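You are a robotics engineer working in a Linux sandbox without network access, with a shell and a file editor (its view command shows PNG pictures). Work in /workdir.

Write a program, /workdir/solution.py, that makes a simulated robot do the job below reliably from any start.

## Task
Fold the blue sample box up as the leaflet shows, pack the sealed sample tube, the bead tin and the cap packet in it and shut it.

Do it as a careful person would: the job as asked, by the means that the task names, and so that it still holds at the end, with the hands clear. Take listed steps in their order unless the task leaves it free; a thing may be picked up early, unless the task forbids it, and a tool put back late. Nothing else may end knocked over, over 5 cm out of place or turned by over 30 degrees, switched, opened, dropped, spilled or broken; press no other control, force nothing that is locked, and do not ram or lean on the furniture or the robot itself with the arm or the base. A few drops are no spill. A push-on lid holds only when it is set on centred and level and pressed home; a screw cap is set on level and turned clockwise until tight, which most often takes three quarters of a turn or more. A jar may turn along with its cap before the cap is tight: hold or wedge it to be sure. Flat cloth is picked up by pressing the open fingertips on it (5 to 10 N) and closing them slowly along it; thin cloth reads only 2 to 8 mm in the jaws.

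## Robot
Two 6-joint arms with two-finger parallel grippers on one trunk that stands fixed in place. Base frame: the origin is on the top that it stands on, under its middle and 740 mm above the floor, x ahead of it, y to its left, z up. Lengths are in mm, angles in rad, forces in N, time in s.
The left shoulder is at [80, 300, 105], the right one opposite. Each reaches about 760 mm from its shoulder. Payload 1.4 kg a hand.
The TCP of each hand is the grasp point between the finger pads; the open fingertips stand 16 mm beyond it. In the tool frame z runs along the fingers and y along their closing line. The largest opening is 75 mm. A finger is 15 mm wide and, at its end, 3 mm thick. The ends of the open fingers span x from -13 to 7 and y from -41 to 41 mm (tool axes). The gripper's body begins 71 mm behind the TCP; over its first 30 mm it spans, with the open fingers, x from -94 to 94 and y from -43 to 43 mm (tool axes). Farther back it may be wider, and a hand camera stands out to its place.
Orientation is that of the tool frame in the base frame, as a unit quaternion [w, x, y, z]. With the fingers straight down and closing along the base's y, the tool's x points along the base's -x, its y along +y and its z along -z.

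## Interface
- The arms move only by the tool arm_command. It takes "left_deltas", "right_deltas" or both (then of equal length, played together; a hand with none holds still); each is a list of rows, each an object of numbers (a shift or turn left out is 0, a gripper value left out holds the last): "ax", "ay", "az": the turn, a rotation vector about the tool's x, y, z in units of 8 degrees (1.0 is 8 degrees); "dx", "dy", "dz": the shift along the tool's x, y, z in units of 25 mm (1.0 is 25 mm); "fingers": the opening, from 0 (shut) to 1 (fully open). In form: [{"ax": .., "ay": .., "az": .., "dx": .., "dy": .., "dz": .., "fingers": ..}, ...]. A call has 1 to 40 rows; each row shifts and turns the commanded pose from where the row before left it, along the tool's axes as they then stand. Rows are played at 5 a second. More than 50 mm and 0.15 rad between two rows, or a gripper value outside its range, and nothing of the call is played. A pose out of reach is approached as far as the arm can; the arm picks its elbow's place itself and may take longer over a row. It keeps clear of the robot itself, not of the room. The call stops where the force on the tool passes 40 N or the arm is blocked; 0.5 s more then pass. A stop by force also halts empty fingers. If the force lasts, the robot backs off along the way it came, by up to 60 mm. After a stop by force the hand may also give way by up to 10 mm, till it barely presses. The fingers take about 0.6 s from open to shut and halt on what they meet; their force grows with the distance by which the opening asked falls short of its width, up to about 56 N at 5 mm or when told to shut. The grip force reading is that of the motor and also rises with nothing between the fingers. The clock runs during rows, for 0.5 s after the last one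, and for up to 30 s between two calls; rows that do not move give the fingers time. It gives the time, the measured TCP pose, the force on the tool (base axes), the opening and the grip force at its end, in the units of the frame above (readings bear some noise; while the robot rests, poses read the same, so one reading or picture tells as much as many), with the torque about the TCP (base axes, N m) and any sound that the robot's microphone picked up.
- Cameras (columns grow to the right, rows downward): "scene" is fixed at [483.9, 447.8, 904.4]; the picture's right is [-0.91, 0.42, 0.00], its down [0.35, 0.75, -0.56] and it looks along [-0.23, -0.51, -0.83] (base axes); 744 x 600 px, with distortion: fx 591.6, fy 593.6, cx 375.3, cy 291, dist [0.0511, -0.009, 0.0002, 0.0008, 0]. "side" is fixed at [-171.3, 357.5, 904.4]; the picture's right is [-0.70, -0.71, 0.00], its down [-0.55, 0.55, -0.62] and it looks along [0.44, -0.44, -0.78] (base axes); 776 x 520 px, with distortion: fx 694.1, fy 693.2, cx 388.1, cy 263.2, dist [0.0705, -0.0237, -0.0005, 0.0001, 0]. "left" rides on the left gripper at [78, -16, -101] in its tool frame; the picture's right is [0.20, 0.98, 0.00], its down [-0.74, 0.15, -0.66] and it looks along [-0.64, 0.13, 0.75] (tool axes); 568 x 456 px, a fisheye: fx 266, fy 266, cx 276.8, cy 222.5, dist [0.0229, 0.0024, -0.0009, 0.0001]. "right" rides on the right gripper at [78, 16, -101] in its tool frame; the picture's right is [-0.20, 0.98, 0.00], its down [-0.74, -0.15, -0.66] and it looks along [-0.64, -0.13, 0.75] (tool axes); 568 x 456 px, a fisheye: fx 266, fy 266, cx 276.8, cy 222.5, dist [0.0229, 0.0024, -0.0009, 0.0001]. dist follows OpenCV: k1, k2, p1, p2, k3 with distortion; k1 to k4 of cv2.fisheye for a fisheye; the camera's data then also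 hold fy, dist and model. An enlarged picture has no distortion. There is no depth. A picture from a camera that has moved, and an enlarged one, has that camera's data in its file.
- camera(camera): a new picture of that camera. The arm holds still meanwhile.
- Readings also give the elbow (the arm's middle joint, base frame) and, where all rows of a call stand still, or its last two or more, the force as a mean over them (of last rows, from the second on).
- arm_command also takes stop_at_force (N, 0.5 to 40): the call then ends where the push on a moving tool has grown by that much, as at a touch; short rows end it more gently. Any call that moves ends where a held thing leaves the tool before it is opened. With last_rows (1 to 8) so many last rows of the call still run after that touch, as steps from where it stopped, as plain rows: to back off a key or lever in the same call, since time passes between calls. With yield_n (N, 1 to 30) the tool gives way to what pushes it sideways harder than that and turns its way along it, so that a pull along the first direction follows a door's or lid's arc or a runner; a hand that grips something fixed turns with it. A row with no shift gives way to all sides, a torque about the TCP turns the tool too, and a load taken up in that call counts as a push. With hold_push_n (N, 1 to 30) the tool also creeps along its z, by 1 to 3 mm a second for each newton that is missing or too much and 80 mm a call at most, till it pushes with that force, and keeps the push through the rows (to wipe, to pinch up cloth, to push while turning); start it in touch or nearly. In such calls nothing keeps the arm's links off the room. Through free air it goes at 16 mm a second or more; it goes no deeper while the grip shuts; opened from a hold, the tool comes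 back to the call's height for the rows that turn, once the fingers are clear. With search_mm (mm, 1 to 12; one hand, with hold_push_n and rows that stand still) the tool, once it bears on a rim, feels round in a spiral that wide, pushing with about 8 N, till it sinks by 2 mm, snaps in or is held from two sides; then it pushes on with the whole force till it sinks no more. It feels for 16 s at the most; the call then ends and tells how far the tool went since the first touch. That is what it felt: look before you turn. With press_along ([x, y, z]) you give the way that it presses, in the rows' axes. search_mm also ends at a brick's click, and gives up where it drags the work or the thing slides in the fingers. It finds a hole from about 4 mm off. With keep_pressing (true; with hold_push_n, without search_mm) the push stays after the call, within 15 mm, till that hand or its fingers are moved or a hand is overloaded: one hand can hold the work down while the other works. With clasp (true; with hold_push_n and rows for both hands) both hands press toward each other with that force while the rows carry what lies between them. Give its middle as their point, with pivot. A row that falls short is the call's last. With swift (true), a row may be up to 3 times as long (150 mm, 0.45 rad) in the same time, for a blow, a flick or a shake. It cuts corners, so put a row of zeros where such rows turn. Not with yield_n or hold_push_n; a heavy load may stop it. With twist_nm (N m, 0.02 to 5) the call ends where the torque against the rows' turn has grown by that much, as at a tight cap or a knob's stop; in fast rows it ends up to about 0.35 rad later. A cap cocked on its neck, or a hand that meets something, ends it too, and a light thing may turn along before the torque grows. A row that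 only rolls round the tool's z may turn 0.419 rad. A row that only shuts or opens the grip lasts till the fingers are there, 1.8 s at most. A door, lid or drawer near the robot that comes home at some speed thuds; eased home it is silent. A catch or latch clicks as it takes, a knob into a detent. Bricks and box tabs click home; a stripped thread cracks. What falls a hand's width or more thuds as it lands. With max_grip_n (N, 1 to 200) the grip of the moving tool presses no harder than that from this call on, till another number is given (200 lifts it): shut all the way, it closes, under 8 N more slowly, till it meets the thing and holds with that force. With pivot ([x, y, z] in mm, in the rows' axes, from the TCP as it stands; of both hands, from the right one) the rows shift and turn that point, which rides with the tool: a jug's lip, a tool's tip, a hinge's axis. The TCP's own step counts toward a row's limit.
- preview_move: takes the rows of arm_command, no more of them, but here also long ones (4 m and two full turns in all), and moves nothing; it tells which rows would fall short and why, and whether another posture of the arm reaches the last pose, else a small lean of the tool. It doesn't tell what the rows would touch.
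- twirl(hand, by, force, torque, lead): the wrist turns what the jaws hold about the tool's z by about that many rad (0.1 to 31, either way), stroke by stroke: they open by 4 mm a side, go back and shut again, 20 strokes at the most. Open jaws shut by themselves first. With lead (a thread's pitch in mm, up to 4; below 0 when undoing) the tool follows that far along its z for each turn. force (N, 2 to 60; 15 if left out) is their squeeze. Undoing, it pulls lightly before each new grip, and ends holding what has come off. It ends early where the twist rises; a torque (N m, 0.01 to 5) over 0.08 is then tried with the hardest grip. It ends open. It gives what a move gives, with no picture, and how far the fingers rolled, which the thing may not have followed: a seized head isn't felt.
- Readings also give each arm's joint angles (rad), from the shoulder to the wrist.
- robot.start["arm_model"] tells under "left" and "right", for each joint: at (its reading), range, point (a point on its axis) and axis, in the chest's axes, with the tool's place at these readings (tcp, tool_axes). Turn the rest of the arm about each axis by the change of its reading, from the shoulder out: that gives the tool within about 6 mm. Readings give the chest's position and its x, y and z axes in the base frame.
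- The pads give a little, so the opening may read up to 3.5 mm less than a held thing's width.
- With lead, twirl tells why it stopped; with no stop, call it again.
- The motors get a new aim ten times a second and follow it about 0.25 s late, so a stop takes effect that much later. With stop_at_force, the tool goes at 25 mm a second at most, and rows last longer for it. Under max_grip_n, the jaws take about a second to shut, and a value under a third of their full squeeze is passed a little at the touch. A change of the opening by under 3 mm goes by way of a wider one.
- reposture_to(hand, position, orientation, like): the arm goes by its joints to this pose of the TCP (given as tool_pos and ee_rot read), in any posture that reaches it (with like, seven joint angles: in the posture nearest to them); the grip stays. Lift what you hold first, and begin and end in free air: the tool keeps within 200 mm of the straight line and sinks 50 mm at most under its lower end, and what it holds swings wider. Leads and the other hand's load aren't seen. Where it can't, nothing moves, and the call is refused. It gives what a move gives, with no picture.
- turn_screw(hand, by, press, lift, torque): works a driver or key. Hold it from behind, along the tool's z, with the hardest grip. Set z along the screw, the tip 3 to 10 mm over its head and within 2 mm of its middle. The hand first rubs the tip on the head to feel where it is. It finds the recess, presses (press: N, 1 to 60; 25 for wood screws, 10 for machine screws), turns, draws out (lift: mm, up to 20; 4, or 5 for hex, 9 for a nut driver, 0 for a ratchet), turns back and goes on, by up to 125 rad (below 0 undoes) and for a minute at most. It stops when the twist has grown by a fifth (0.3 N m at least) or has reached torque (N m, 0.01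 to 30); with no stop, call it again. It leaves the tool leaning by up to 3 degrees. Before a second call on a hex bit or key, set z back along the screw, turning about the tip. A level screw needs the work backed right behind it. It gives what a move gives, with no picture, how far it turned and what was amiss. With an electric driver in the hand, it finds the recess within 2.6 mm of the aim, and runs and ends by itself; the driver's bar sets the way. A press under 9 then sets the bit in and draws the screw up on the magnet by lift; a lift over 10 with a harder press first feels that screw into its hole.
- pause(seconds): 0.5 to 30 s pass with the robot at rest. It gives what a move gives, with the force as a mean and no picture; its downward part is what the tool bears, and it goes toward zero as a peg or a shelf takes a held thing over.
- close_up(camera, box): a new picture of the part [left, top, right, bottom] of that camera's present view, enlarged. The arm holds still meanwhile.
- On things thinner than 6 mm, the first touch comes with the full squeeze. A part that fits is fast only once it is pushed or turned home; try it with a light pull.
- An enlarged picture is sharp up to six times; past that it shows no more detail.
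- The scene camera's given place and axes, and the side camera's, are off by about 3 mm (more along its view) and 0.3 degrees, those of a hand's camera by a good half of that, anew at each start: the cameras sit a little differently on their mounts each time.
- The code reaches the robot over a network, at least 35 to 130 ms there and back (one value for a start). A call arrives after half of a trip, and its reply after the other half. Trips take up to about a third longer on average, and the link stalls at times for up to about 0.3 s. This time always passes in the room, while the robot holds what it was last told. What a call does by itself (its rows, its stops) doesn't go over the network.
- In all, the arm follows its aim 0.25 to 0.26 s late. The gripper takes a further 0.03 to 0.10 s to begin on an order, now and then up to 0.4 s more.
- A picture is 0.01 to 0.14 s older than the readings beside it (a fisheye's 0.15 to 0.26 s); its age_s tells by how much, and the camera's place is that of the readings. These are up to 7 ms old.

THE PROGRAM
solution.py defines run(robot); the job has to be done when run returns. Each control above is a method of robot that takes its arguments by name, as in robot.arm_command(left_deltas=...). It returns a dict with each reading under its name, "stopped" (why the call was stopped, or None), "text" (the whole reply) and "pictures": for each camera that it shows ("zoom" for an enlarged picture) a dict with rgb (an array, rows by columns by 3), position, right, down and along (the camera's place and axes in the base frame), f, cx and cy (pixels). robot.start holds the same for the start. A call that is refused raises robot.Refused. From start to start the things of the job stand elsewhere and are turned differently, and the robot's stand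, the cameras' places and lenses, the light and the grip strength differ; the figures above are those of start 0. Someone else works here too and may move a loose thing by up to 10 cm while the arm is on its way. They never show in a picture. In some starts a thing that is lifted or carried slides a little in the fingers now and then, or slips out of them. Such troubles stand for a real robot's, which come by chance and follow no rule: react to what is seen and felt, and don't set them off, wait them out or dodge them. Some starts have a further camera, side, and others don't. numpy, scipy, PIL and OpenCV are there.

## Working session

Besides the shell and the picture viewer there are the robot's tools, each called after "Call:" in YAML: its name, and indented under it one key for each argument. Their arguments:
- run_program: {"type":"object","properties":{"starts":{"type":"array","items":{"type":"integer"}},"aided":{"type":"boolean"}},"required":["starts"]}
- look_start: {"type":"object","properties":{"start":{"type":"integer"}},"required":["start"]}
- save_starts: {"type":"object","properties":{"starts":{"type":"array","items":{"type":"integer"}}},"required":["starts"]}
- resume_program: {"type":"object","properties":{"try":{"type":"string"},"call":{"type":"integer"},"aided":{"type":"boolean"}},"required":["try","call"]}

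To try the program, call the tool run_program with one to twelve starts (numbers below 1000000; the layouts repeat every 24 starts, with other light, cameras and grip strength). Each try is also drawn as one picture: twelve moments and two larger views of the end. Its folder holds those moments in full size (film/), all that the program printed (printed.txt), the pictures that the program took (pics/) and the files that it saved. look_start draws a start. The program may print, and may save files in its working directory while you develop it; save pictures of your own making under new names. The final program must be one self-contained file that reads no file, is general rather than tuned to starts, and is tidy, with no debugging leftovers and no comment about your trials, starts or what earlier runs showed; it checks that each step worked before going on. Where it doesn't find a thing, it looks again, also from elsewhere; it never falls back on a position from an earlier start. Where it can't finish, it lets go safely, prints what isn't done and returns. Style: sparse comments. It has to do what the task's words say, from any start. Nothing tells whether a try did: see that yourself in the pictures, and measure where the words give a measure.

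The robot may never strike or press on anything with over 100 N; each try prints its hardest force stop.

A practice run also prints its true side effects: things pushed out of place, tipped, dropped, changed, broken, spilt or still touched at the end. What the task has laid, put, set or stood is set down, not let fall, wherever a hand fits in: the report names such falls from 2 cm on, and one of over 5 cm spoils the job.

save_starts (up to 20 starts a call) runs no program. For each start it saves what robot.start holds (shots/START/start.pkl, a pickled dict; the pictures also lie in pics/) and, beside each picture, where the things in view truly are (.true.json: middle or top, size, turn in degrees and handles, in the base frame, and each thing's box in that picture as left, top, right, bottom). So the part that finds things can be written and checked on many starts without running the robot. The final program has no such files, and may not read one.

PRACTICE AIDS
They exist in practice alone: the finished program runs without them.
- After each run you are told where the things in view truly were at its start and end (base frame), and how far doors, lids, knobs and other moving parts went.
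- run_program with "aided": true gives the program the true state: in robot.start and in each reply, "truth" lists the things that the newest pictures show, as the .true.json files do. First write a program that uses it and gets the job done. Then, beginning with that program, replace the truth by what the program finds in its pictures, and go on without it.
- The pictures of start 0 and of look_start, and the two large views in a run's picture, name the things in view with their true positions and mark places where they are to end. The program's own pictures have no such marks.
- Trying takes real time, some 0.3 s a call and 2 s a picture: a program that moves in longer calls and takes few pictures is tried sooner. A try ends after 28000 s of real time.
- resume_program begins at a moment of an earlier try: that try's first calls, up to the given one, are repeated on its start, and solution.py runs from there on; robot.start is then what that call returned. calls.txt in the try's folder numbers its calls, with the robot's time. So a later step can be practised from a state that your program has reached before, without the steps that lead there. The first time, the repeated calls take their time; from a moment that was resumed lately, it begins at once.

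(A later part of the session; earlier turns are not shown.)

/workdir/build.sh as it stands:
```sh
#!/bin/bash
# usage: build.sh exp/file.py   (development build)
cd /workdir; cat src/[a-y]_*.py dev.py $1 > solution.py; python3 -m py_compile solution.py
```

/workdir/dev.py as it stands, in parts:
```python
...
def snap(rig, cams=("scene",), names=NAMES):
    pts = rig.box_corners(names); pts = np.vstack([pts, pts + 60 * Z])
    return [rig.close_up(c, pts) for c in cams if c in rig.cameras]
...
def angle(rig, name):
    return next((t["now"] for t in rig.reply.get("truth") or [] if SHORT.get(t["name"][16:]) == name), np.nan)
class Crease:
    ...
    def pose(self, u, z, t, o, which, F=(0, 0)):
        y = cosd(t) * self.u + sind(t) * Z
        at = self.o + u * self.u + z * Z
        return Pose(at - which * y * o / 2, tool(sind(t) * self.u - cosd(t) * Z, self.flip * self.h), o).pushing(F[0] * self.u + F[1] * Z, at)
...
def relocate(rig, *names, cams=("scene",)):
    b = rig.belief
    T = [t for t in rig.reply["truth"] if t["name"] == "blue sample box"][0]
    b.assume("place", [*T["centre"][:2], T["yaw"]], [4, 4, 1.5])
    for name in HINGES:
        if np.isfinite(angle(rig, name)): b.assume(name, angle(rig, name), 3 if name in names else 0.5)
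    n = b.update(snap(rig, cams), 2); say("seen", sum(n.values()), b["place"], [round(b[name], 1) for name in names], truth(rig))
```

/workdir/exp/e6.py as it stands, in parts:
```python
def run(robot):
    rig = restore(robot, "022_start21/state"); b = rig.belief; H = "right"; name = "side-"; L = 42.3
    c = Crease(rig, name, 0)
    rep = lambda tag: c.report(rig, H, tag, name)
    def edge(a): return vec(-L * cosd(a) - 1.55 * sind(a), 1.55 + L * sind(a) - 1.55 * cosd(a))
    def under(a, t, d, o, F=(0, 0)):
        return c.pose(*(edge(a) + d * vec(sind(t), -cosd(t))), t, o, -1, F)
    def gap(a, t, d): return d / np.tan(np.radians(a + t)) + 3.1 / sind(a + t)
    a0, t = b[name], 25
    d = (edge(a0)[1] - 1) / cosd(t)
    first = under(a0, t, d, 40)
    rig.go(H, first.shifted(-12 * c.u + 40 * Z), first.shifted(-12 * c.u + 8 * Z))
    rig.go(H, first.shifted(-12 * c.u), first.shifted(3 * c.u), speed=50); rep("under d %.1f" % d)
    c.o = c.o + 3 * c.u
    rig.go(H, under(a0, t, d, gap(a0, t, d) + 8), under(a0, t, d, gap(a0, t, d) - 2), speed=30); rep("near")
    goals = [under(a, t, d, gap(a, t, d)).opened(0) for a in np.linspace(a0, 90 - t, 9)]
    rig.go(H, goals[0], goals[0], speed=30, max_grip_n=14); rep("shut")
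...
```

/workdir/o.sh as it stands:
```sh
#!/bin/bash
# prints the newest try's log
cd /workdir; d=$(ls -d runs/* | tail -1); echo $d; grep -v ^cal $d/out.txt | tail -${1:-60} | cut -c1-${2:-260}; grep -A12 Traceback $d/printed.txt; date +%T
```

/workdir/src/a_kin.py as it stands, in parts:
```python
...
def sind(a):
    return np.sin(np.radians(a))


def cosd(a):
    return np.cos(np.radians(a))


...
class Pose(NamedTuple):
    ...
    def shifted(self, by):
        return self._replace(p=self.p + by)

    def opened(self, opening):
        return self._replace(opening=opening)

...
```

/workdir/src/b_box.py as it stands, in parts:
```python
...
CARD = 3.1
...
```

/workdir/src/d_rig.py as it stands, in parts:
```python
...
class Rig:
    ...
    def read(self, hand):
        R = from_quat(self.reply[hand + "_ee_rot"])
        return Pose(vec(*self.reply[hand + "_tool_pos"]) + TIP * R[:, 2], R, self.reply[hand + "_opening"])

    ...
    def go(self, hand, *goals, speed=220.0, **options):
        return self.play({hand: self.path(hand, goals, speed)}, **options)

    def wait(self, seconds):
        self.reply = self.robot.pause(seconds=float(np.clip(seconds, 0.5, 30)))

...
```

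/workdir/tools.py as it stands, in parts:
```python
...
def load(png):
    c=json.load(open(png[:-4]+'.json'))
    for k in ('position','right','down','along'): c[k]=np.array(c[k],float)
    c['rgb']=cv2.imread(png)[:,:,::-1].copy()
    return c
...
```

```bash
cd /workdir && ls runs tmp pics | head -120; cat runs/022_start21/solution.py | sed -n '/^def lift/,$p'; cat exp/e7.py; cat runs/024_start21/out.txt | tail -20 | cut -c1-220
```

```text
pics:

runs:
003_start12
004_start22
005_start22
006_start13
006_start7
007_start12
008_start21
009_start21
010_start21
011_start21
012_start21
013_start21
014_start21
015_start21
016_start21
017_start21
018_start21
019_start21
020_start21
021_start21
022_start21
023_start21
024_start21

tmp:
a.png
b.png
cal.py
cal2.py
fit0.py
geo.py
layouts.png
m.png
m.py
t1.py
t2.py
t3.py
t4.py
def lift(rig, H, c, name, L, top):
    rep = lambda tag: c.report(rig, H, tag, name)
    u0 = 74 - 6 - L
    rig.go(H, c.pose(u0, 40, 3, 74, 1), c.pose(u0, 12, 3, 74, 1))
    rig.go(H, c.pose(u0, 3, 3.5, 74, 1), c.pose(u0, 2.5, 3.5, 74, 1, (0, -12)), speed=60); rep("down")
    goals = [c.pose(u0 - 4, 2, 2.5, 60, 1, (2, -16))]
    for a in np.arange(2, top + 1, 3):
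        uA = u0 - 6 - a / 6
        du, dz = uA + L * cosd(a), L * sind(a) - 3
        goals.append(c.pose(uA, 1.5, -np.degrees(np.arctan2(dz, du)), np.hypot(du, dz) - 6, 1, (4, -min(23, 16 + a))))
    rig.go(H, *goals, speed=40); rep("top")
    p, R, o, _ = rig.aim(H)
    rig.go(H, Pose(p + 5 * Z, R, o), Pose(p + 8 * Z, R, 74), Pose(p + 40 * Z, R, 74)); rep("off")

def run(robot):
    rig = restore(robot, "009_start21/state"); b = rig.belief; H = "right"; name = "side-"; L = 42.3
    for k in range(2):
        c = Crease(rig, name, 0)
        lift(rig, H, c, name, L, 47)
        relocate(rig, name)
        if angle(rig, name) > 15: break
    else: return
    c = Crease(rig, name, 0)
    save(rig, "state")
    rep = lambda tag: c.report(rig, H, tag, name)
    t = 35
    rig.go(H, c.pose(-50, 30, t, 60, -1), c.pose(-46, 2, t, 60, -1)); rep("beside")
    rig.go(H, c.pose(-33, 2, t, 50, -1), speed=60); rep("under")
    rig.go(H, c.pose(-20, 3, t, 25, -1), speed=30); rep("in")
    rig.go(H, c.pose(-8, 4, t - 10, 8, -1), speed=30); rep("in")
    def held(a, r=7): return c.pose(-r * cosd(a), CARD / 2 + r * sind(a), 90 - a, 0, 0)
    rig.go(H, held(75), held(75), held(75), speed=30); rep("pinched")
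    save(rig, "state2")
    if angle(rig, name) < 45: return
    for top, hold in ((95, 0), (95, 15), (95, 30)):
        rig.go(H, held(top)); rep("top")
        if hold: rig.wait(hold); rep("held")
        free = held(65).shifted(8 * Z).opened(60)
        rig.go(H, held(65), free, free, free, free); rep("free")
        rig.go(H, held(75), held(75), held(75), held(75), held(75), speed=30); rep("pinched")
    snap(rig, ("scene",), ["side-"])
def run(robot):
    rig = restore(robot, "020_start21/state") if False else restore(robot, "009_start21/state"); b = rig.belief; H = "right"
    L = []
    def rec():
        p, R, _ = rig.told[H]
        L.append((joints_for(H, p, R)[0], joints_for(H, *rig.read(H)[:2])[0], rig.reply[H + "_force"], rig.reply[H + "_ft_torque"]))
    P = lambda p, z=-Z, x=(0, 1, 0), o=0: boxpose(rig, p, z, x, o)
    for z in ((0, 0, -1), (0.6, 0, -1), (0, -0.5, -1)):
        rig.go(H, P((-150, 0, 30), z), P((-150, 0, 8), z)); rec()
        for d in ((0, 0, -3), (0, 0, -6), (12, 0, -6), (-12, 0, -6), (0, 0, -6), (0, 12, -6), (0, -12, -6), (0, 0, -3)):
            d = vec(*d) * (1, 1, 1)
            rig.go(H, P(vec(-150, 0, 0) + d * (0.6 if z[0] or z[1] else 1), z), speed=60); rec()
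        p, R, o = P((-150, 0, -4), z)
        for a in (12, -12):
            rig.go(H, (p, R @ turn(Z, a), o)); rec()
        rig.go(H, P((-150, 0, 20), z)); rec()
    pickle.dump(L, open("stiff.pkl", "wb"))
53.2 under d 13.9 B [-39.    0.8] A [-2.1 16.5] t 23.1 F [-5.  6.] o 40.2 grip 0.6 box [219.0, -150.0, 2.0] 123.0 tilt 0 side-=18.9 hind-=0.9 fore-=0.6 front=0.7   
54.4 near B [-33.8   1.3] A [-18.2   8.5] t 24.9 F [1.7 0.5] o 17.2 grip 0.1 box [214.0, -144.0, 2.0] 124.0 tilt 0 side-=15.1 hind-=0.9 fore-=0.6 front=0.6   
55.4 shut B [-30.9   2.9] A [-18.1   9. ] t 25.5 F [-1.2  2. ] o 14.2 grip 10.2 box [214.0, -143.0, 2.0] 124.0 tilt 0 side-=16.4 hind-=0.9 fore-=0.6 front=0.6   
56.8 half B [-24.5  16.4] A [-17.6  19.6] t 25.6 F [-0.6  1.7] o 7.6 grip 19.2 box [213.0, -143.0, 2.0] 124.0 tilt 0 side-=35.7 hind-=0.9 fore-=0.6 front=0.5   
58.4 aligned B [-14.   26.8] A [-8.2 29.6] t 25.2 F [-0.7 -0.4] o 6.5 grip 12.5 box [209.0, -136.0, 5.0] 124.0 tilt 2 side-=39.4 hind-=0.9 fore-=0.6 front=0.5 side+=1   
59.4 firm B [-14.   26.8] A [-8.2 29.6] t 25.2 F [0.1 0. ] o 6.5 grip 13.0 box [209.0, -136.0, 5.0] 124.0 tilt 2 side-=39.4 hind-=0.9 fore-=0.6 front=0.5 side+=1   
60.8 90 B [-2.9 29.7] A [ 3.9 29.8] t 0.3 F [-0.6  6. ] o 6.8 grip 14.0 box [208.0, -133.0, 2.0] 125.0 tilt 0 side-=64 hind-=0.9 fore-=0.6 front=0.5 side+=1.4   
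saved state2 call 45
```

View /workdir/start0/pics/000_scene.png

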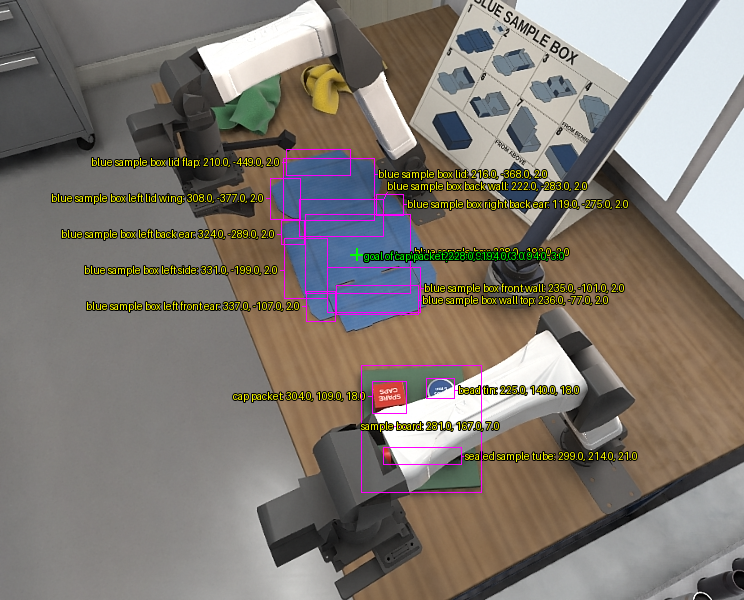

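```bash
cd /workdir && python3 -c "
import json
T=json.load(open('shots/0/pics/000_scene.true.json')) if False else None
" ; ls shots/0 shots/0/pics; python3 - <<'E'
import json,glob
f=glob.glob('/workdir/shots/0/**/*scene*.true.json',recursive=True)[0]
T=json.load(open(f))
for t in (T if isinstance(T,list) else T.get('things',T)): print(json.dumps(t)[:330])
E
ls runs/024_start21; tail -30 runs/024_start21/printed.txt | cut -c1-300
```

```text
shots/0:
pics
start.pkl

shots/0/pics:
000_left.json
000_left.png
000_left.true.json
000_right.json
000_right.png
000_right.true.json
000_scene.json
000_scene.png
000_scene.true.json
000_side.json
000_side.png
000_side.true.json
{"name": "blue sample box", "centre": [228.0, -192.0, 2.0], "size": [163.0, 138.0, 3.0], "yaw": 176.0, "tilt": 0, "foot_top_z": [0.0, 3.0], "box": [305, 214, 410, 293]}
{"name": "sealed sample tube", "centre": [299.0, 214.0, 21.0], "size": [117.0, 26.0, 26.0], "yaw": -21.0, "tilt": 4, "foot_top_z": [7.0, 35.0], "box": [383, 447, 461, 464]}
{"name": "blue sample box inside", "top": [228.0, -194.0, 3.0], "size": [136.0, 101.0], "yaw": 176.0}
{"name": "bead tin", "centre": [225.0, 140.0, 18.0], "size": [46.0, 46.0, 20.0], "yaw": -21.0, "tilt": 0, "foot_top_z": [8.0, 28.0], "box": [426, 378, 454, 398]}
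{"name": "cap packet", "centre": [304.0, 109.0, 18.0], "size": [50.0, 40.0, 20.0], "yaw": -17.0, "tilt": 0, "foot_top_z": [8.0, 28.0], "box": [372, 381, 406, 413]}
{"name": "blue sample box left back ear", "centre": [324.0, -289.0, 2.0], "handles": [[314.0, -307.0, 2.0]], "moves": "turns", "axis": [-1.0, 0.07, 0.0], "pivot": [327.0, -265.0, 2.0], "now": 0.0, "shut_open": [90.0, 0.0], "box": [281, 220, 304, 244]}
{"name": "blue sample box left lid wing", "centre": [308.0, -377.0, 2.0], "handles": [[318.0, -388.0, 2.0]], "moves": "turns", "axis": [-0.07, -1.0, 0.0], "pivot": [292.0, -373.0, 2.0], "now": 0.0, "shut_open": [90.0, 0.0], "box": [270, 178, 300, 219]}
{"name": "blue sample box left side", "centre": [331.0, -199.0, 2.0], "moves": "turns", "axis": [-0.07, -1.0, 0.0], "pivot": [309.0, -198.0, 2.0], "now": 0.0, "shut_open": [90.0, 0.0], "box": [284, 238, 327, 298]}
{"name": "sample board", "centre": [281.0, 167.0, 7.0], "size": [170.0, 200.0, 14.0], "yaw": -21.0, "tilt": 0, "foot_top_z": [0.0, 14.0], "box": [361, 365, 481, 492]}
{"name": "blue sample box back wall", "centre": [222.0, -283.0, 2.0], "moves": "turns", "axis": [-1.0, 0.07, 0.0], "pivot": [223.0, -261.0, 2.0], "now": -0.0, "shut_open": [90.0, 0.0], "box": [299, 199, 383, 236]}
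{"name": "blue sample box lid", "centre": [216.0, -368.0, 2.0], "moves": "turns", "axis": [-1.0, 0.07, 0.0], "pivot": [220.0, -304.0, 2.0], "now": 0.0, "shut_open": [90.0, 0.0], "box": [283, 158, 374, 220]}
{"name": "blue sample box left front ear", "centre": [337.0, -107.0, 2.0], "handles": [[330.0, -85.0, 2.0]], "moves": "turns", "axis": [1.0, -0.07, 0.0], "pivot": [336.0, -134.0, 2.0], "now": -0.0, "shut_open": [90.0, 0.0], "box": [306, 291, 335, 321]}
{"name": "blue sample box lid flap", "centre": [210.0, -449.0, 2.0], "handles": [[209.0, -458.0, 2.0]], "moves": "turns", "axis": [-1.0, 0.07, 0.0], "pivot": [211.0, -431.0, 2.0], "now": 0.0, "shut_open": [90.0, 0.0], "box": [286, 149, 350, 175]}
{"name": "blue sample box front wall", "centre": [235.0, -101.0, 2.0], "moves": "turns", "axis": [1.0, -0.07, 0.0], "pivot": [233.0, -123.0, 2.0], "now": -0.0, "shut_open": [90.0, 0.0], "box": [327, 267, 420, 312]}
{"name": "blue sample box wall top", "centre": [236.0, -77.0, 2.0], "moves": "turns", "axis": [1.0, -0.07, 0.0], "pivot": [236.0, -80.0, 2.0], "now": -0.0, "shut_open": [90.0, 0.0], "box": [336, 285, 418, 314]}
{"name": "blue sample box right back ear", "centre": [119.0, -275.0, 2.0], "handles": [[122.0, -293.0, 2.0]], "moves": "turns", "axis": [-1.0, 0.07, 0.0], "pivot": [120.0, -250.0, 2.0], "now": 0.0, "shut_open": [90.0, 0.0], "box": [376, 194, 403, 215]}
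calls.txt
film
film.png
out.txt
pics
printed.txt
solution.py
state2.call
state2.pkl
```

```bash
cd /workdir && python3 - <<'E'
s=open('exp/e6.py').read()
i=s.index("    a0, t = b[name], 25")
s=s[:i]+'''    a0, t = b[name], 28
    d = (edge(a0)[1] - 2.5) / cosd(t)
    first = under(a0, t, d, 40)
    rig.go(H, first.shifted(-12 * c.u + 40 * Z), first.shifted(-12 * c.u + 8 * Z))
    rig.go(H, first.shifted(-12 * c.u), first.shifted(3 * c.u), speed=50); rep("under d %.1f" % d)
    rig.go(H, under(a0, t, d, gap(a0, t, d) + 8), under(a0, t, d, gap(a0, t, d) - 2), speed=30); rep("near")
    def held(a, r=L - d, o=0, F=(0, 0)): return c.pose(-r * cosd(a), CARD / 2 + r * sind(a), 90 - a, o, 0, F)
    goals = [under(a, t, d, gap(a, t, d)).opened(0) for a in np.linspace(a0, 90 - t, 5)]
    rig.go(H, goals[0], *goals, speed=60); rep("aligned")
    rig.go(H, held(90 - t, F=(0, -3))); rep("firm")
    rig.go(H, held(90, F=(0, -3))); rep("90")
    if angle(rig, name) < 65: return
    r = L - d
    for top, hold in ((128, 0), (128, 10), (128, 10), (128, 10)):
        rig.go(H, *[held(a, r, F=(0, -3)) for a in np.linspace(90, top, 6)]); rep("top")
        if hold: rig.wait(hold); rep("held")
        back = 65 if not hold else 85
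        free = held(back, r).opened(40)
        rig.go(H, held(100, r), held(back, r), free, free, free, free); rep("free")
        relocate(rig, name); c = Crease(rig, name, 0); back = b[name]
        r = 16
        rig.go(H, held(back, r, 40), held(back, r, 15), *[held(back, r)] * 3, speed=60); rep("pinched")
    snap(rig, ("scene",), ["side-"])
'''
open('exp/e8.py','w').write(s)
E
./build.sh exp/e8.py
```

```text
(no output)
```

Call:
resume_program:
  try: "022_start21"
  call: 36
  aided: true

```text
start 21: the program ran to its end; ended at 126 s after 27 calls; force stops 0; side effects: sample box left side is still touched; picture: runs/025_start21/film.png
truly, at the start (base frame, mm): blue sample box middle [225.0, -154.0, 2.0], turned 123.0 degrees; sealed sample tube middle [193.0, 187.0, 21.0], turned 81.0 degrees; blue sample box inside top [224.0, -155.0, 3.0], turned 123.0 degrees; bead tin middle [281.0, 131.0, 18.0], turned 81.0 degrees; cap packet middle [294.0, 214.0, 18.0], turned 85.0 degrees; blue sample box left front ear middle [359.0, -191.0, 2.0], turned to -0.0 degrees (shut 90.0, open 0.0); blue sample box left side middle [281.0, -241.0, 2.0], turned to 0.0 degrees (shut 90.0, open 0.0); blue sample box left back ear middle [205.0, -290.0, 2.0], turned to 0.0 degrees (shut 90.0, open 0.0); sample board middle [243.0, 179.0, 7.0], turned 81.0 degrees; blue sample box front wall middle [301.0, -105.0, 2.0], turned to -0.0 degrees (shut 90.0, open 0.0); blue sample box wall top middle [322.0, -92.0, 2.0], turned to -0.0 degrees (shut 90.0, open 0.0); blue sample box inner wall middle [343.0, -78.0, 2.0], turned to 0.0 degrees (shut 90.0, open 0.0); blue sample box back wall middle [149.0, -204.0, 2.0], turned to -0.0 degrees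 (shut 90.0, open 0.0); blue sample box left lid wing middle [125.0, -330.0, 2.0], turned to 0.0 degrees (shut 90.0, open 0.0); blue sample box right front ear middle [247.0, -18.0, 2.0], turned to -0.0 degrees (shut 90.0, open 0.0); blue sample box lid middle [77.0, -250.0, 2.0], turned to 0.0 degrees (shut 90.0, open 0.0)
truly, at the end (base frame, mm): blue sample box middle [222.0, -158.0, 2.0], turned 122.0 degrees; sealed sample tube middle [193.0, 187.0, 21.0], turned 81.0 degrees; blue sample box inside top [221.0, -159.0, 3.0], turned 122.0 degrees; bead tin middle [281.0, 131.0, 18.0], turned 81.0 degrees; cap packet middle [294.0, 214.0, 18.0], turned 85.0 degrees; blue sample box left side middle [268.0, -232.0, 23.0], turned to 75.8 degrees (shut 90.0, open 0.0); blue sample box left back ear middle [192.0, -280.0, 22.0], turned to 0.4 degrees (shut 90.0, open 0.0); blue sample box left front ear middle [347.0, -182.0, 22.0], turned to 0.1 degrees (shut 90.0, open 0.0); blue sample box front wall middle [299.0, -110.0, 2.0], turned to 0.5 degrees (shut 90.0, open 0.0); blue sample box back wall middle [145.0, -207.0, 2.0], turned to -0.1 degrees (shut 90.0, open 0.0); blue sample box wall top middle [320.0, -97.0, 2.0], turned to -0.0 degrees (shut 90.0, open 0.0); blue sample box inner wall middle [341.0, -84.0, 2.0], turned to -0.0 degrees (shut 90.0, open 0.0); blue sample box left lid wing middle [120.0, -333.0, 2.0], turned to 0.1 degrees (shut 90.0, open 0.0); blue sample box right side middle [167.0, -71.0, 2.0], turned to 0.4 degrees (shut 90.0, open 0.0); blue sample box lid middle [73.0, -252.0, 2.0], turned to 0.1 degrees (shut 90.0, open 0.0); sample board middle [243.0, 179.0, 7.0], turned 81.0 degrees
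truly, parts that move: blue sample box left front ear turns from 90 (shut) to 0 (open) degrees: -0 at the start, -0 to 0.6 on the way, 0.1 at the end; blue sample box left side turns from 90 (shut) to 0 (open) degrees: 0 at the start, 0 to 129.5 on the way, 75.8 at the end; blue sample box left back ear turns from 90 (shut) to 0 (open) degrees: 0 at the start, 0 to 0.9 on the way, 0.4 at the end; blue sample box front wall turns from 90 (shut) to 0 (open) degrees: -0 at the start, -0 to 0.7 on the way, 0.5 at the end; blue sample box wall top turns from 90 (shut) to 0 (open) degrees: -0 at the start, -0 to -0 on the way, -0 at the end; blue sample box inner wall turns from 90 (shut) to 0 (open) degrees: 0 at the start, 0 to 0 on the way, -0 at the end; blue sample box back wall turns from 90 (shut) to 0 (open) degrees: -0 at the start, -0.1 to 0.2 on the way, -0.1 at the end; blue sample box left lid wing turns from 90 (shut) to 0 (open) degrees: 0 at the start, 0 to 0.1 on the way, 0.1 at the end
```

```bash
cd /workdir && ./o.sh 40 200
```

```text
runs/025_start21
53.3 under d 12.6 B [-32.    2.2] A [ 3.4 20.9] t 27.9 F [-1.   0.5] o 40.0 grip 0.1 box [218.0, -148.0, 2.0] 124.0 tilt 0 side-=18.9 hind-=0.9 fore-=0.6 front=0.7   
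54.4 near B [-32.7   2.9] A [-20.3   9.5] t 28.0 F [1.7 0.6] o 14.1 grip 0.2 box [214.0, -143.0, 2.0] 124.0 tilt 0 side-=14.3 hind-=0.9 fore-=0.6 front=0.6   
56.2 aligned B [-8.9 30.3] A [-7.  31.4] t 29.9 F [-0.1 -0.1] o 2.2 grip 56.3 box [212.0, -139.0, 2.0] 123.0 tilt 0 side-=55.4 hind-=0.9 fore-=0.6 front=0.6 side+=0.5   
57.0 firm B [-9.8 29.8] A [-7.9 30.9] t 29.4 F [1.  1.2] o 2.2 grip 56.3 box [212.0, -140.0, 2.0] 123.0 tilt 0 side-=56.5 hind-=0.9 fore-=0.6 front=0.6 side+=0.5   
58.4 90 B [ 5.7 36.4] A [ 7.8 36.5] t 2.1 F [-0.1 21.3] o 2.1 grip 55.8 box [212.0, -140.0, 2.0] 123.0 tilt 0 side-=84.2 hind-=0.9 fore-=0.6 front=0.6 side+=0.5   
61.2 top B [15.6 29.5] A [17.1 28.3] t -39.0 F [3.4 9.5] o 1.9 grip 56.3 box [221.0, -157.0, 2.0] 124.0 tilt 0 side-=129.5 hind-=0.5 side+=0.5   
64.6 free B [-30.5  19.8] A [ 5.7 36.6] t 24.9 F [0.2 0.6] o 39.9 grip 0.0 box [221.0, -159.0, 2.0] 124.0 tilt 0 side-=65.1 hind-=0.5 side+=0.5   
seen [449 390] [ 221.7 -158.   124. ] [np.float64(65.1)] box [221.0, -159.0, 2.0] 124.0 tilt 0 side-=65.1 hind-=0.5 side+=0.5 
67.2 pinched B [-6.8 15.6] A [-5.1 16.4] t 25.0 F [-1.7 -0.5] o 1.9 grip 56.2 box [221.0, -159.0, 2.0] 124.0 tilt 0 side-=65.1 hind-=0.5 side+=0.5   
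70.7 top B [10.5 15.4] A [12.  14.2] t -37.5 F [1.7 2.5] o 1.9 grip 56.5 box [220.0, -158.0, 2.0] 123.0 tilt 0 side-=127.5 hind-=0.5 side+=0.5   
81.3 held B [10.4 15.3] A [11.9 14.1] t -37.5 F [0.7 4.7] o 1.9 grip 55.3 box [220.0, -158.0, 2.0] 123.0 tilt 0 side-=127.5 hind-=0.5 side+=0.5   
84.3 free B [-20.6  15.6] A [19.3 19. ] t 5.0 F [-1.1 -0.8] o 40.0 grip 0.1 box [220.0, -159.0, 2.0] 123.0 tilt 0 side-=74.8 hind-=0.5 side+=0.5   
seen [391 357] [ 220.6 -158.   123.4] [np.float64(75.1)] box [220.0, -159.0, 2.0] 123.0 tilt 0 side-=74.8 hind-=0.5 side+=0.5 
86.9 pinched B [-4.8 17.5] A [-2.7 18. ] t 14.8 F [-0.   0.6] o 2.1 grip 56.0 box [220.0, -159.0, 2.0] 123.0 tilt 0 side-=75 hind-=0.5 side+=0.5   
90.1 top B [10.  15.7] A [11.5 14.5] t -37.9 F [1.  5.4] o 1.9 grip 56.7 box [221.0, -158.0, 2.0] 123.0 tilt 0 side-=128 hind-=0.5   
100.7 held B [10.1 15.7] A [11.6 14.5] t -37.9 F [1.4 4.3] o 1.9 grip 56.2 box [221.0, -158.0, 2.0] 123.0 tilt 0 side-=128 hind-=0.5   
103.8 free B [-20.7  16.4] A [19.1 19.8] t 4.9 F [-0.3  0.3] o 40.0 grip 0.1 box [221.0, -159.0, 2.0] 123.0 tilt 0 side-=75.4 hind-=0.5   
seen [382 357] [ 221.5 -157.9  122.8] [np.float64(75.7)] box [221.0, -159.0, 2.0] 123.0 tilt 0 side-=75.4 hind-=0.5 
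106.5 pinched B [-4.6 17.2] A [-2.5 17.8] t 14.1 F [0.7 1. ] o 2.1 grip 56.4 box [221.0, -159.0, 2.0] 123.0 tilt 0 side-=75.7 hind-=0.5   
109.5 top B [ 9.9 15.5] A [11.4 14.4] t -37.9 F [0.3 4.6] o 1.9 grip 55.8 box [222.0, -158.0, 2.0] 122.0 tilt 0 side-=128 hind-=0.5   
120.1 held B [ 9.9 15.4] A [11.4 14.2] t -38.0 F [1.  4.9] o 1.9 grip 55.9 box [222.0, -158.0, 2.0] 122.0 tilt 0 side-=128.1   
123.1 free B [-21.  17.] A [18.9 20.4] t 4.9 F [0.6 0. ] o 40.0 grip 0.0 box [222.0, -159.0, 2.0] 122.0 tilt 0 side-=75.5 front=0.5   
seen [392 359] [ 222.4 -158.   122.3] [np.float64(75.8)] box [222.0, -159.0, 2.0] 122.0 tilt 0 side-=75.5 front=0.5 
125.7 pinched B [-4.8 17.8] A [-2.7 18.3] t 14.0 F [ 0.8 -0.3] o 2.1 grip 56.2 box [222.0, -158.0, 2.0] 122.0 tilt 0 side-=75.8 front=0.5   
13:59:20
```

View /workdir/tmp/layouts.png

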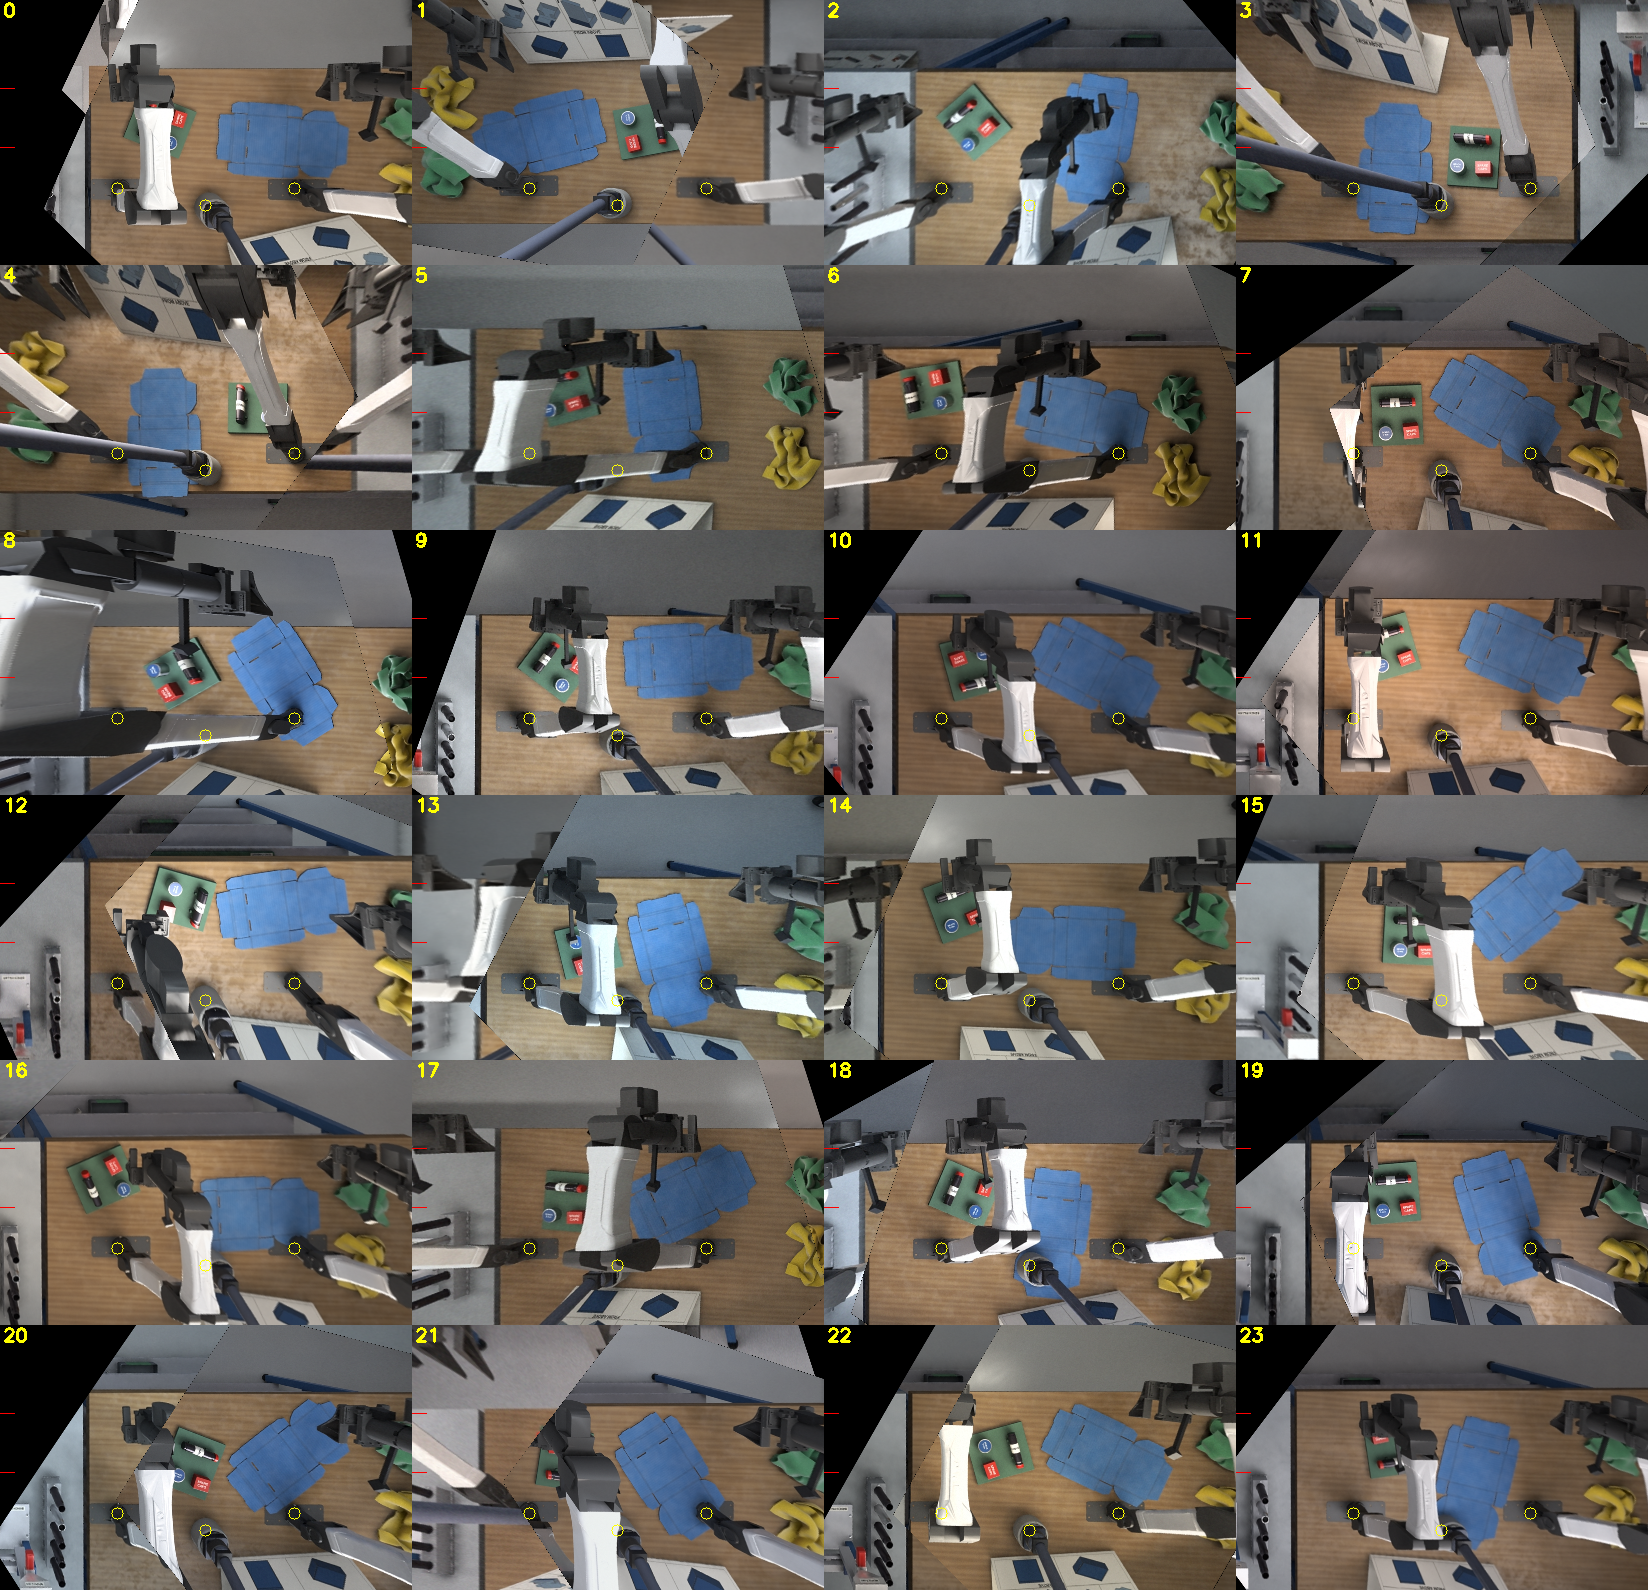

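```bash
cd /workdir && cat tools.py | head -70; python3 - <<'E'
import json,glob
for s in range(24):
    d={}
    for f in glob.glob(f'/workdir/shots/{s}/pics/*.true.json'):
        for t in json.load(open(f)): d[t['name']]=t
    b=d.get('blue sample box'); bo=d.get('sample board')
    print(s, b and (b['centre'][:2],b['yaw']), bo and (bo['centre'][:2],bo['yaw']), [n for n in d if 'sample' not in n and n not in ('bead tin','cap packet')], len(glob.glob(f'/workdir/shots/{s}/pics/*side.png')))
E
```

```text
import cv2, numpy as np, sys, glob, json, pickle
def montage(files, out, cols=3, scale=1.0):
    ims=[cv2.imread(f) if isinstance(f,str) else f for f in files]
    ims=[cv2.resize(i,None,fx=scale,fy=scale,interpolation=cv2.INTER_AREA if scale<1 else cv2.INTER_CUBIC) for i in ims]
    h=max(i.shape[0] for i in ims); w=max(i.shape[1] for i in ims)
    rows=(len(ims)+cols-1)//cols
    M=np.zeros((rows*h,cols*w,3),np.uint8)
    for k,i in enumerate(ims):
        r,c=divmod(k,cols); M[r*h:r*h+i.shape[0],c*w:c*w+i.shape[1]]=i
        if isinstance(files[k],str):
            cv2.putText(M,'/'.join(files[k].split('/')[-3:]),(c*w+3,r*h+14),0,0.45,(0,255,255),1)
    cv2.imwrite(out,M)
def load(png):
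    c=json.load(open(png[:-4]+'.json'))
    for k in ('position','right','down','along'): c[k]=np.array(c[k],float)
    c['rgb']=cv2.imread(png)[:,:,::-1].copy()
    return c
def project(c,P):
    P=np.asarray(P,float)-c['position']
    x,y,z=P@c['right'],P@c['down'],P@c['along']
    fy=c.get('fy',c['f']); m=c.get('model')
    if m=='fisheye':
        r=np.hypot(x,y)+1e-9; t=np.arctan2(r,z); k=c['dist']
        d=t*(1+k[0]*t**2+k[1]*t**4+k[2]*t**6+k[3]*t**8)
        u,v=d*x/r,d*y/r
    else:
        u,v=x/z,y/z
        if m=='radial':
            k1,k2,p1,p2,k3=c['dist']; r2=u*u+v*v; g=1+k1*r2+k2*r2**2+k3*r2**3
            u,v=u*g+2*p1*u*v+p2*(r2+2*u*u), v*g+p1*(r2+2*v*v)+2*p2*u*v
    return np.stack([c['f']*u+c['cx'],fy*v+c['cy']],-1)
def rectify(c,centre,yaw,xr,yr,z,res):
    xs=np.arange(xr[0],xr[1],1/res); ys=np.arange(yr[1],yr[0],-1/res)
    X,Y=np.meshgrid(xs,ys); a=np.radians(yaw)
    P=np.stack([centre[0]+X*np.cos(a)-Y*np.sin(a),centre[1]+X*np.sin(a)+Y*np.cos(a),X*0+z],-1)
    uv=project(c,P).astype(np.float32)
    return cv2.remap(c['rgb'],uv[...,0],uv[...,1],cv2.INTER_CUBIC)Traceback (most recent call last):
  File "<stdin>", line 5, in <module>
TypeError: string indices must be integers, not 'str'
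```

```bash
cd /workdir && for r in 018 019 020 021 022; do echo == $r; grep -v ^cal runs/${r}_start21/out.txt | head -12 | cut -c1-170; done; cat runs/022_start21/calls.txt | sed -n 24,40p | cut -c1-200
```

```text
== 018
32.5 over B [-49.6   9.7] A [25.3 13.2] t 2.7 F [0.2 0.6] o 75.0 grip 0.1 box [225.0, -154.0, 2.0] 123.0 tilt 0   
33.5 down B [-49.5  -1.1] A [24.9  2.7] t 2.9 F [ 3.8 21. ] o 74.5 grip 0.1 box [225.0, -154.0, 2.0] 123.0 tilt 0   
34.3 close B [-43.1  -0.9] A [19.2  1.1] t 1.8 F [-4.3 21. ] o 62.4 grip 15.4 box [227.0, -157.0, 2.0] 123.0 tilt 0 side-=1 hind-=0.5   
35.6 a 3 B [-41.4   0.1] A [16.6  0.3] t 0.2 F [-4.8 22.5] o 58.0 grip 9.8 box [226.0, -156.0, 2.0] 123.0 tilt 0 side-=3.9   
36.3 a 6 B [-41.5   2.9] A [16.4  0.8] t -2.0 F [-4.2 22.6] o 58.0 grip 9.1 box [226.0, -156.0, 2.0] 123.0 tilt 0 side-=7   
37.6 a 10 B [-41.2   6.4] A [16.4  1.6] t -4.8 F [-3.3 23.6] o 57.8 grip 14.8 box [225.0, -156.0, 2.0] 123.0 tilt 0 side-=10.9   
38.9 a 15 B [-40.4   9.9] A [15.1  1.7] t -8.4 F [-2.2 22. ] o 56.1 grip 13.6 box [225.0, -156.0, 2.0] 123.0 tilt 0 side-=15.6   
39.7 a 20 B [-40.1  13.8] A [14.2  1.9] t -12.3 F [-1.3 23.1] o 55.6 grip 10.4 box [225.0, -156.0, 2.0] 123.0 tilt 0 side-=21   
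41.4 a 30 B [-35.2  19.2] A [10.6  2. ] t -20.5 F [ 3.8 22.6] o 48.9 grip 0.0 box [225.0, -155.0, 2.0] 123.0 tilt 0 side-=4.4   
43.3 a 40 B [-31.1  25.6] A [9.5 2.7] t -29.3 F [ 5.5 20.6] o 46.6 grip 0.0 box [225.0, -156.0, 2.0] 123.0 tilt 0 side-=4.4   
44.4 a 50 B [-26.2  31.2] A [7.7 3.8] t -38.9 F [ 6.5 15.9] o 43.6 grip 0.2 box [226.0, -158.0, 2.0] 123.0 tilt 0 side-=4.4   
46.1 off B [-40.3  91.1] A [16.5 44.4] t -39.4 F [-0.3 -0.5] o 73.6 grip 0.0 box [225.0, -158.0, 2.0] 123.0 tilt 0 side-=4.4   
== 019
seen [386 378] [ 226.3 -154.9  123.1] 3.8039575514847748 [225.0, -158.0, 2.0] 123.0
50.0 down B [-47.2  -1.4] A [25.7  2.7] t 3.2 F [ 3.3 23.4] o 73.0 grip 0.1 box [225.0, -158.0, 2.0] 123.0 tilt 0 side-=4.4   
50.9 top B [-46.8  -0.6] A [18.6  2.3] t 2.5 F [0.8 3.5] o 65.5 grip 0.1 box [224.0, -157.0, 2.0] 123.0 tilt 0 side-=4.9  stopped in row 2 (right hand): the force on the 
52.1 off B [-49.8  38.9] A [24.3 41.8] t 2.2 F [-0.6 -1.2] o 74.2 grip 0.0 box [220.0, -153.0, 2.0] 124.0 tilt 0 side-=6.4   
seen [407 398] [ 220.9 -149.9  123.6] 5.926157148416783 [220.0, -153.0, 2.0] 124.0
54.0 beside B [-45.2   2.4] A [ 4.3 36.8] t 34.8 F [-0.4  0.5] o 60.3 grip 0.0 box [220.0, -153.0, 2.0] 124.0 tilt 0 side-=6.4   
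55.1 under B [-27.9   1.7] A [12.8 29.9] t 34.8 F [-1.7  1.5] o 49.6 grip 0.0 box [212.0, -144.0, 2.0] 125.0 tilt 0 side-=6.1   
56.0 in B [-17.    2.8] A [ 3.3 17. ] t 35.0 F [ 0.3 -0.1] o 24.8 grip 0.0 box [204.0, -134.0, 2.0] 126.0 tilt 0 side-=6   
57.4 in B [-7.5  3.6] A [-0.6  6.8] t 25.3 F [-0.3  0.2] o 7.6 grip 0.2 box [197.0, -126.0, 2.0] 127.0 tilt 0 side-=5.8   
59.3 pinched B [-0.2  7. ] A [-0.2  7. ] t 15.1 F [-0.4 -0.3] o 0.0 grip 42.7 box [195.0, -122.0, 2.0] 126.0 tilt 0 side-=4.5   
saved state call 51
60.5 top B [1.8 8.1] A [1.8 8.1] t -4.8 F [-0.4  0. ] o 0.0 grip 43.2 box [195.0, -122.0, 2.0] 126.0 tilt 0 side-=4.5   
== 020
seen [386 378] [ 226.3 -154.9  123.1] 3.8040104021801198 [225.0, -158.0, 2.0] 123.0
50.0 down B [-47.5  -0.8] A [25.7  3.4] t 3.3 F [ 2.  15.1] o 73.3 grip 0.1 box [225.0, -158.0, 2.0] 123.0 tilt 0 side-=4.4   
54.3 top B [-28.2  26.5] A [7. 3.] t -33.8 F [ 8.3 20.2] o 42.3 grip 0.1 box [224.0, -157.0, 2.0] 123.0 tilt 0 side-=9.3   
55.5 off B [-40.8  66.5] A [21.4 25.7] t -33.2 F [-0.6 -1.3] o 74.4 grip 0.0 box [218.0, -153.0, 2.0] 124.0 tilt 0 side-=9.3   
seen [379 371] [ 219.6 -150.2  124.1] 8.674569535173054 [218.0, -153.0, 2.0] 124.0
== 021
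== 022
33.5 down B [-50.6  -0.9] A [23.8  2.7] t 2.8 F [ 4.5 18.6] o 74.5 grip 0.1 box [225.0, -154.0, 2.0] 123.0 tilt 0   
38.0 top B [-22.5  26.7] A [15.4  0.6] t -34.5 F [ 0.6 30.2] o 46.0 grip 0.1 box [225.0, -154.0, 2.0] 123.0 tilt 0 side-=0.9   
39.6 off B [-37.7  75.3] A [23.  33.2] t -34.8 F [-0.7 -1.3] o 73.8 grip 0.0 box [224.0, -153.0, 2.0] 123.0 tilt 0 side-=0.9   
seen [383 375] [ 224.9 -151.3  122.9] [np.float64(0.4)] box [224.0, -153.0, 2.0] 123.0 tilt 0 side-=0.9 
43.0 down B [-49.8  -0.8] A [23.4  2.5] t 2.6 F [ 4.4 17.7] o 73.3 grip 0.0 box [224.0, -153.0, 2.0] 123.0 tilt 0 side-=0.9   
47.0 top B [-25.3  27.7] A [12.   1.5] t -35.1 F [-1.2 26.2] o 45.6 grip 5.5 box [223.0, -152.0, 2.0] 123.0 tilt 0 side-=46 hind-=0.9 fore-=0.6 front=0.9   
48.6 off B [-37.3  74.3] A [23.6 32. ] t -34.8 F [-0.8 -0.4] o 74.1 grip 0.2 box [219.0, -150.0, 2.0] 123.0 tilt 0 side-=18.9 hind-=0.9 fore-=0.6 front=0.7   
seen [380 373] [ 219.7 -148.2  123.4] [np.float64(18.6)] box [219.0, -150.0, 2.0] 123.0 tilt 0 side-=18.9 hind-=0.9 fore-=0.6 front=0.7 
saved state call 36
52.0 beside B [-45.3   3.1] A [ 4.  37.5] t 34.9 F [1.1 0.4] o 60.1 grip 0.0 box [219.0, -150.0, 2.0] 123.0 tilt 0 side-=18.9 hind-=0.9 fore-=0.6 front=0.7   
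53.4 under B [-32.8   1.3] A [ 8.3 30. ] t 35.0 F [-0.2  0.1] o 50.1 grip 0.0 box [219.0, -150.0, 2.0] 123.0 tilt 0 side-=18.9 hind-=0.9 fore-=0.6 front=0.7   
54.3 in B [-20.    4.2] A [ 0.7 18.5] t 34.8 F [ 0.2 -0.5] o 25.1 grip 0.2 box [210.0, -139.0, 2.0] 124.0 tilt 0 side-=18.9 hind-=0.9 fore-=0.6 front=0.6   
24 30.3 s arm_command
25 30.3 s camera
26 31.1 s arm_command
27 32.3 s arm_command
28 33.5 s arm_command
29 38.0 s arm_command
30 39.6 s arm_command
31 39.7 s close_up
32 41.8 s arm_command
33 43.0 s arm_command
34 47.0 s arm_command
35 48.6 s arm_command
36 48.6 s close_up
37 52.0 s arm_command
38 53.4 s arm_command
39 54.3 s arm_command
40 55.5 s arm_command
```

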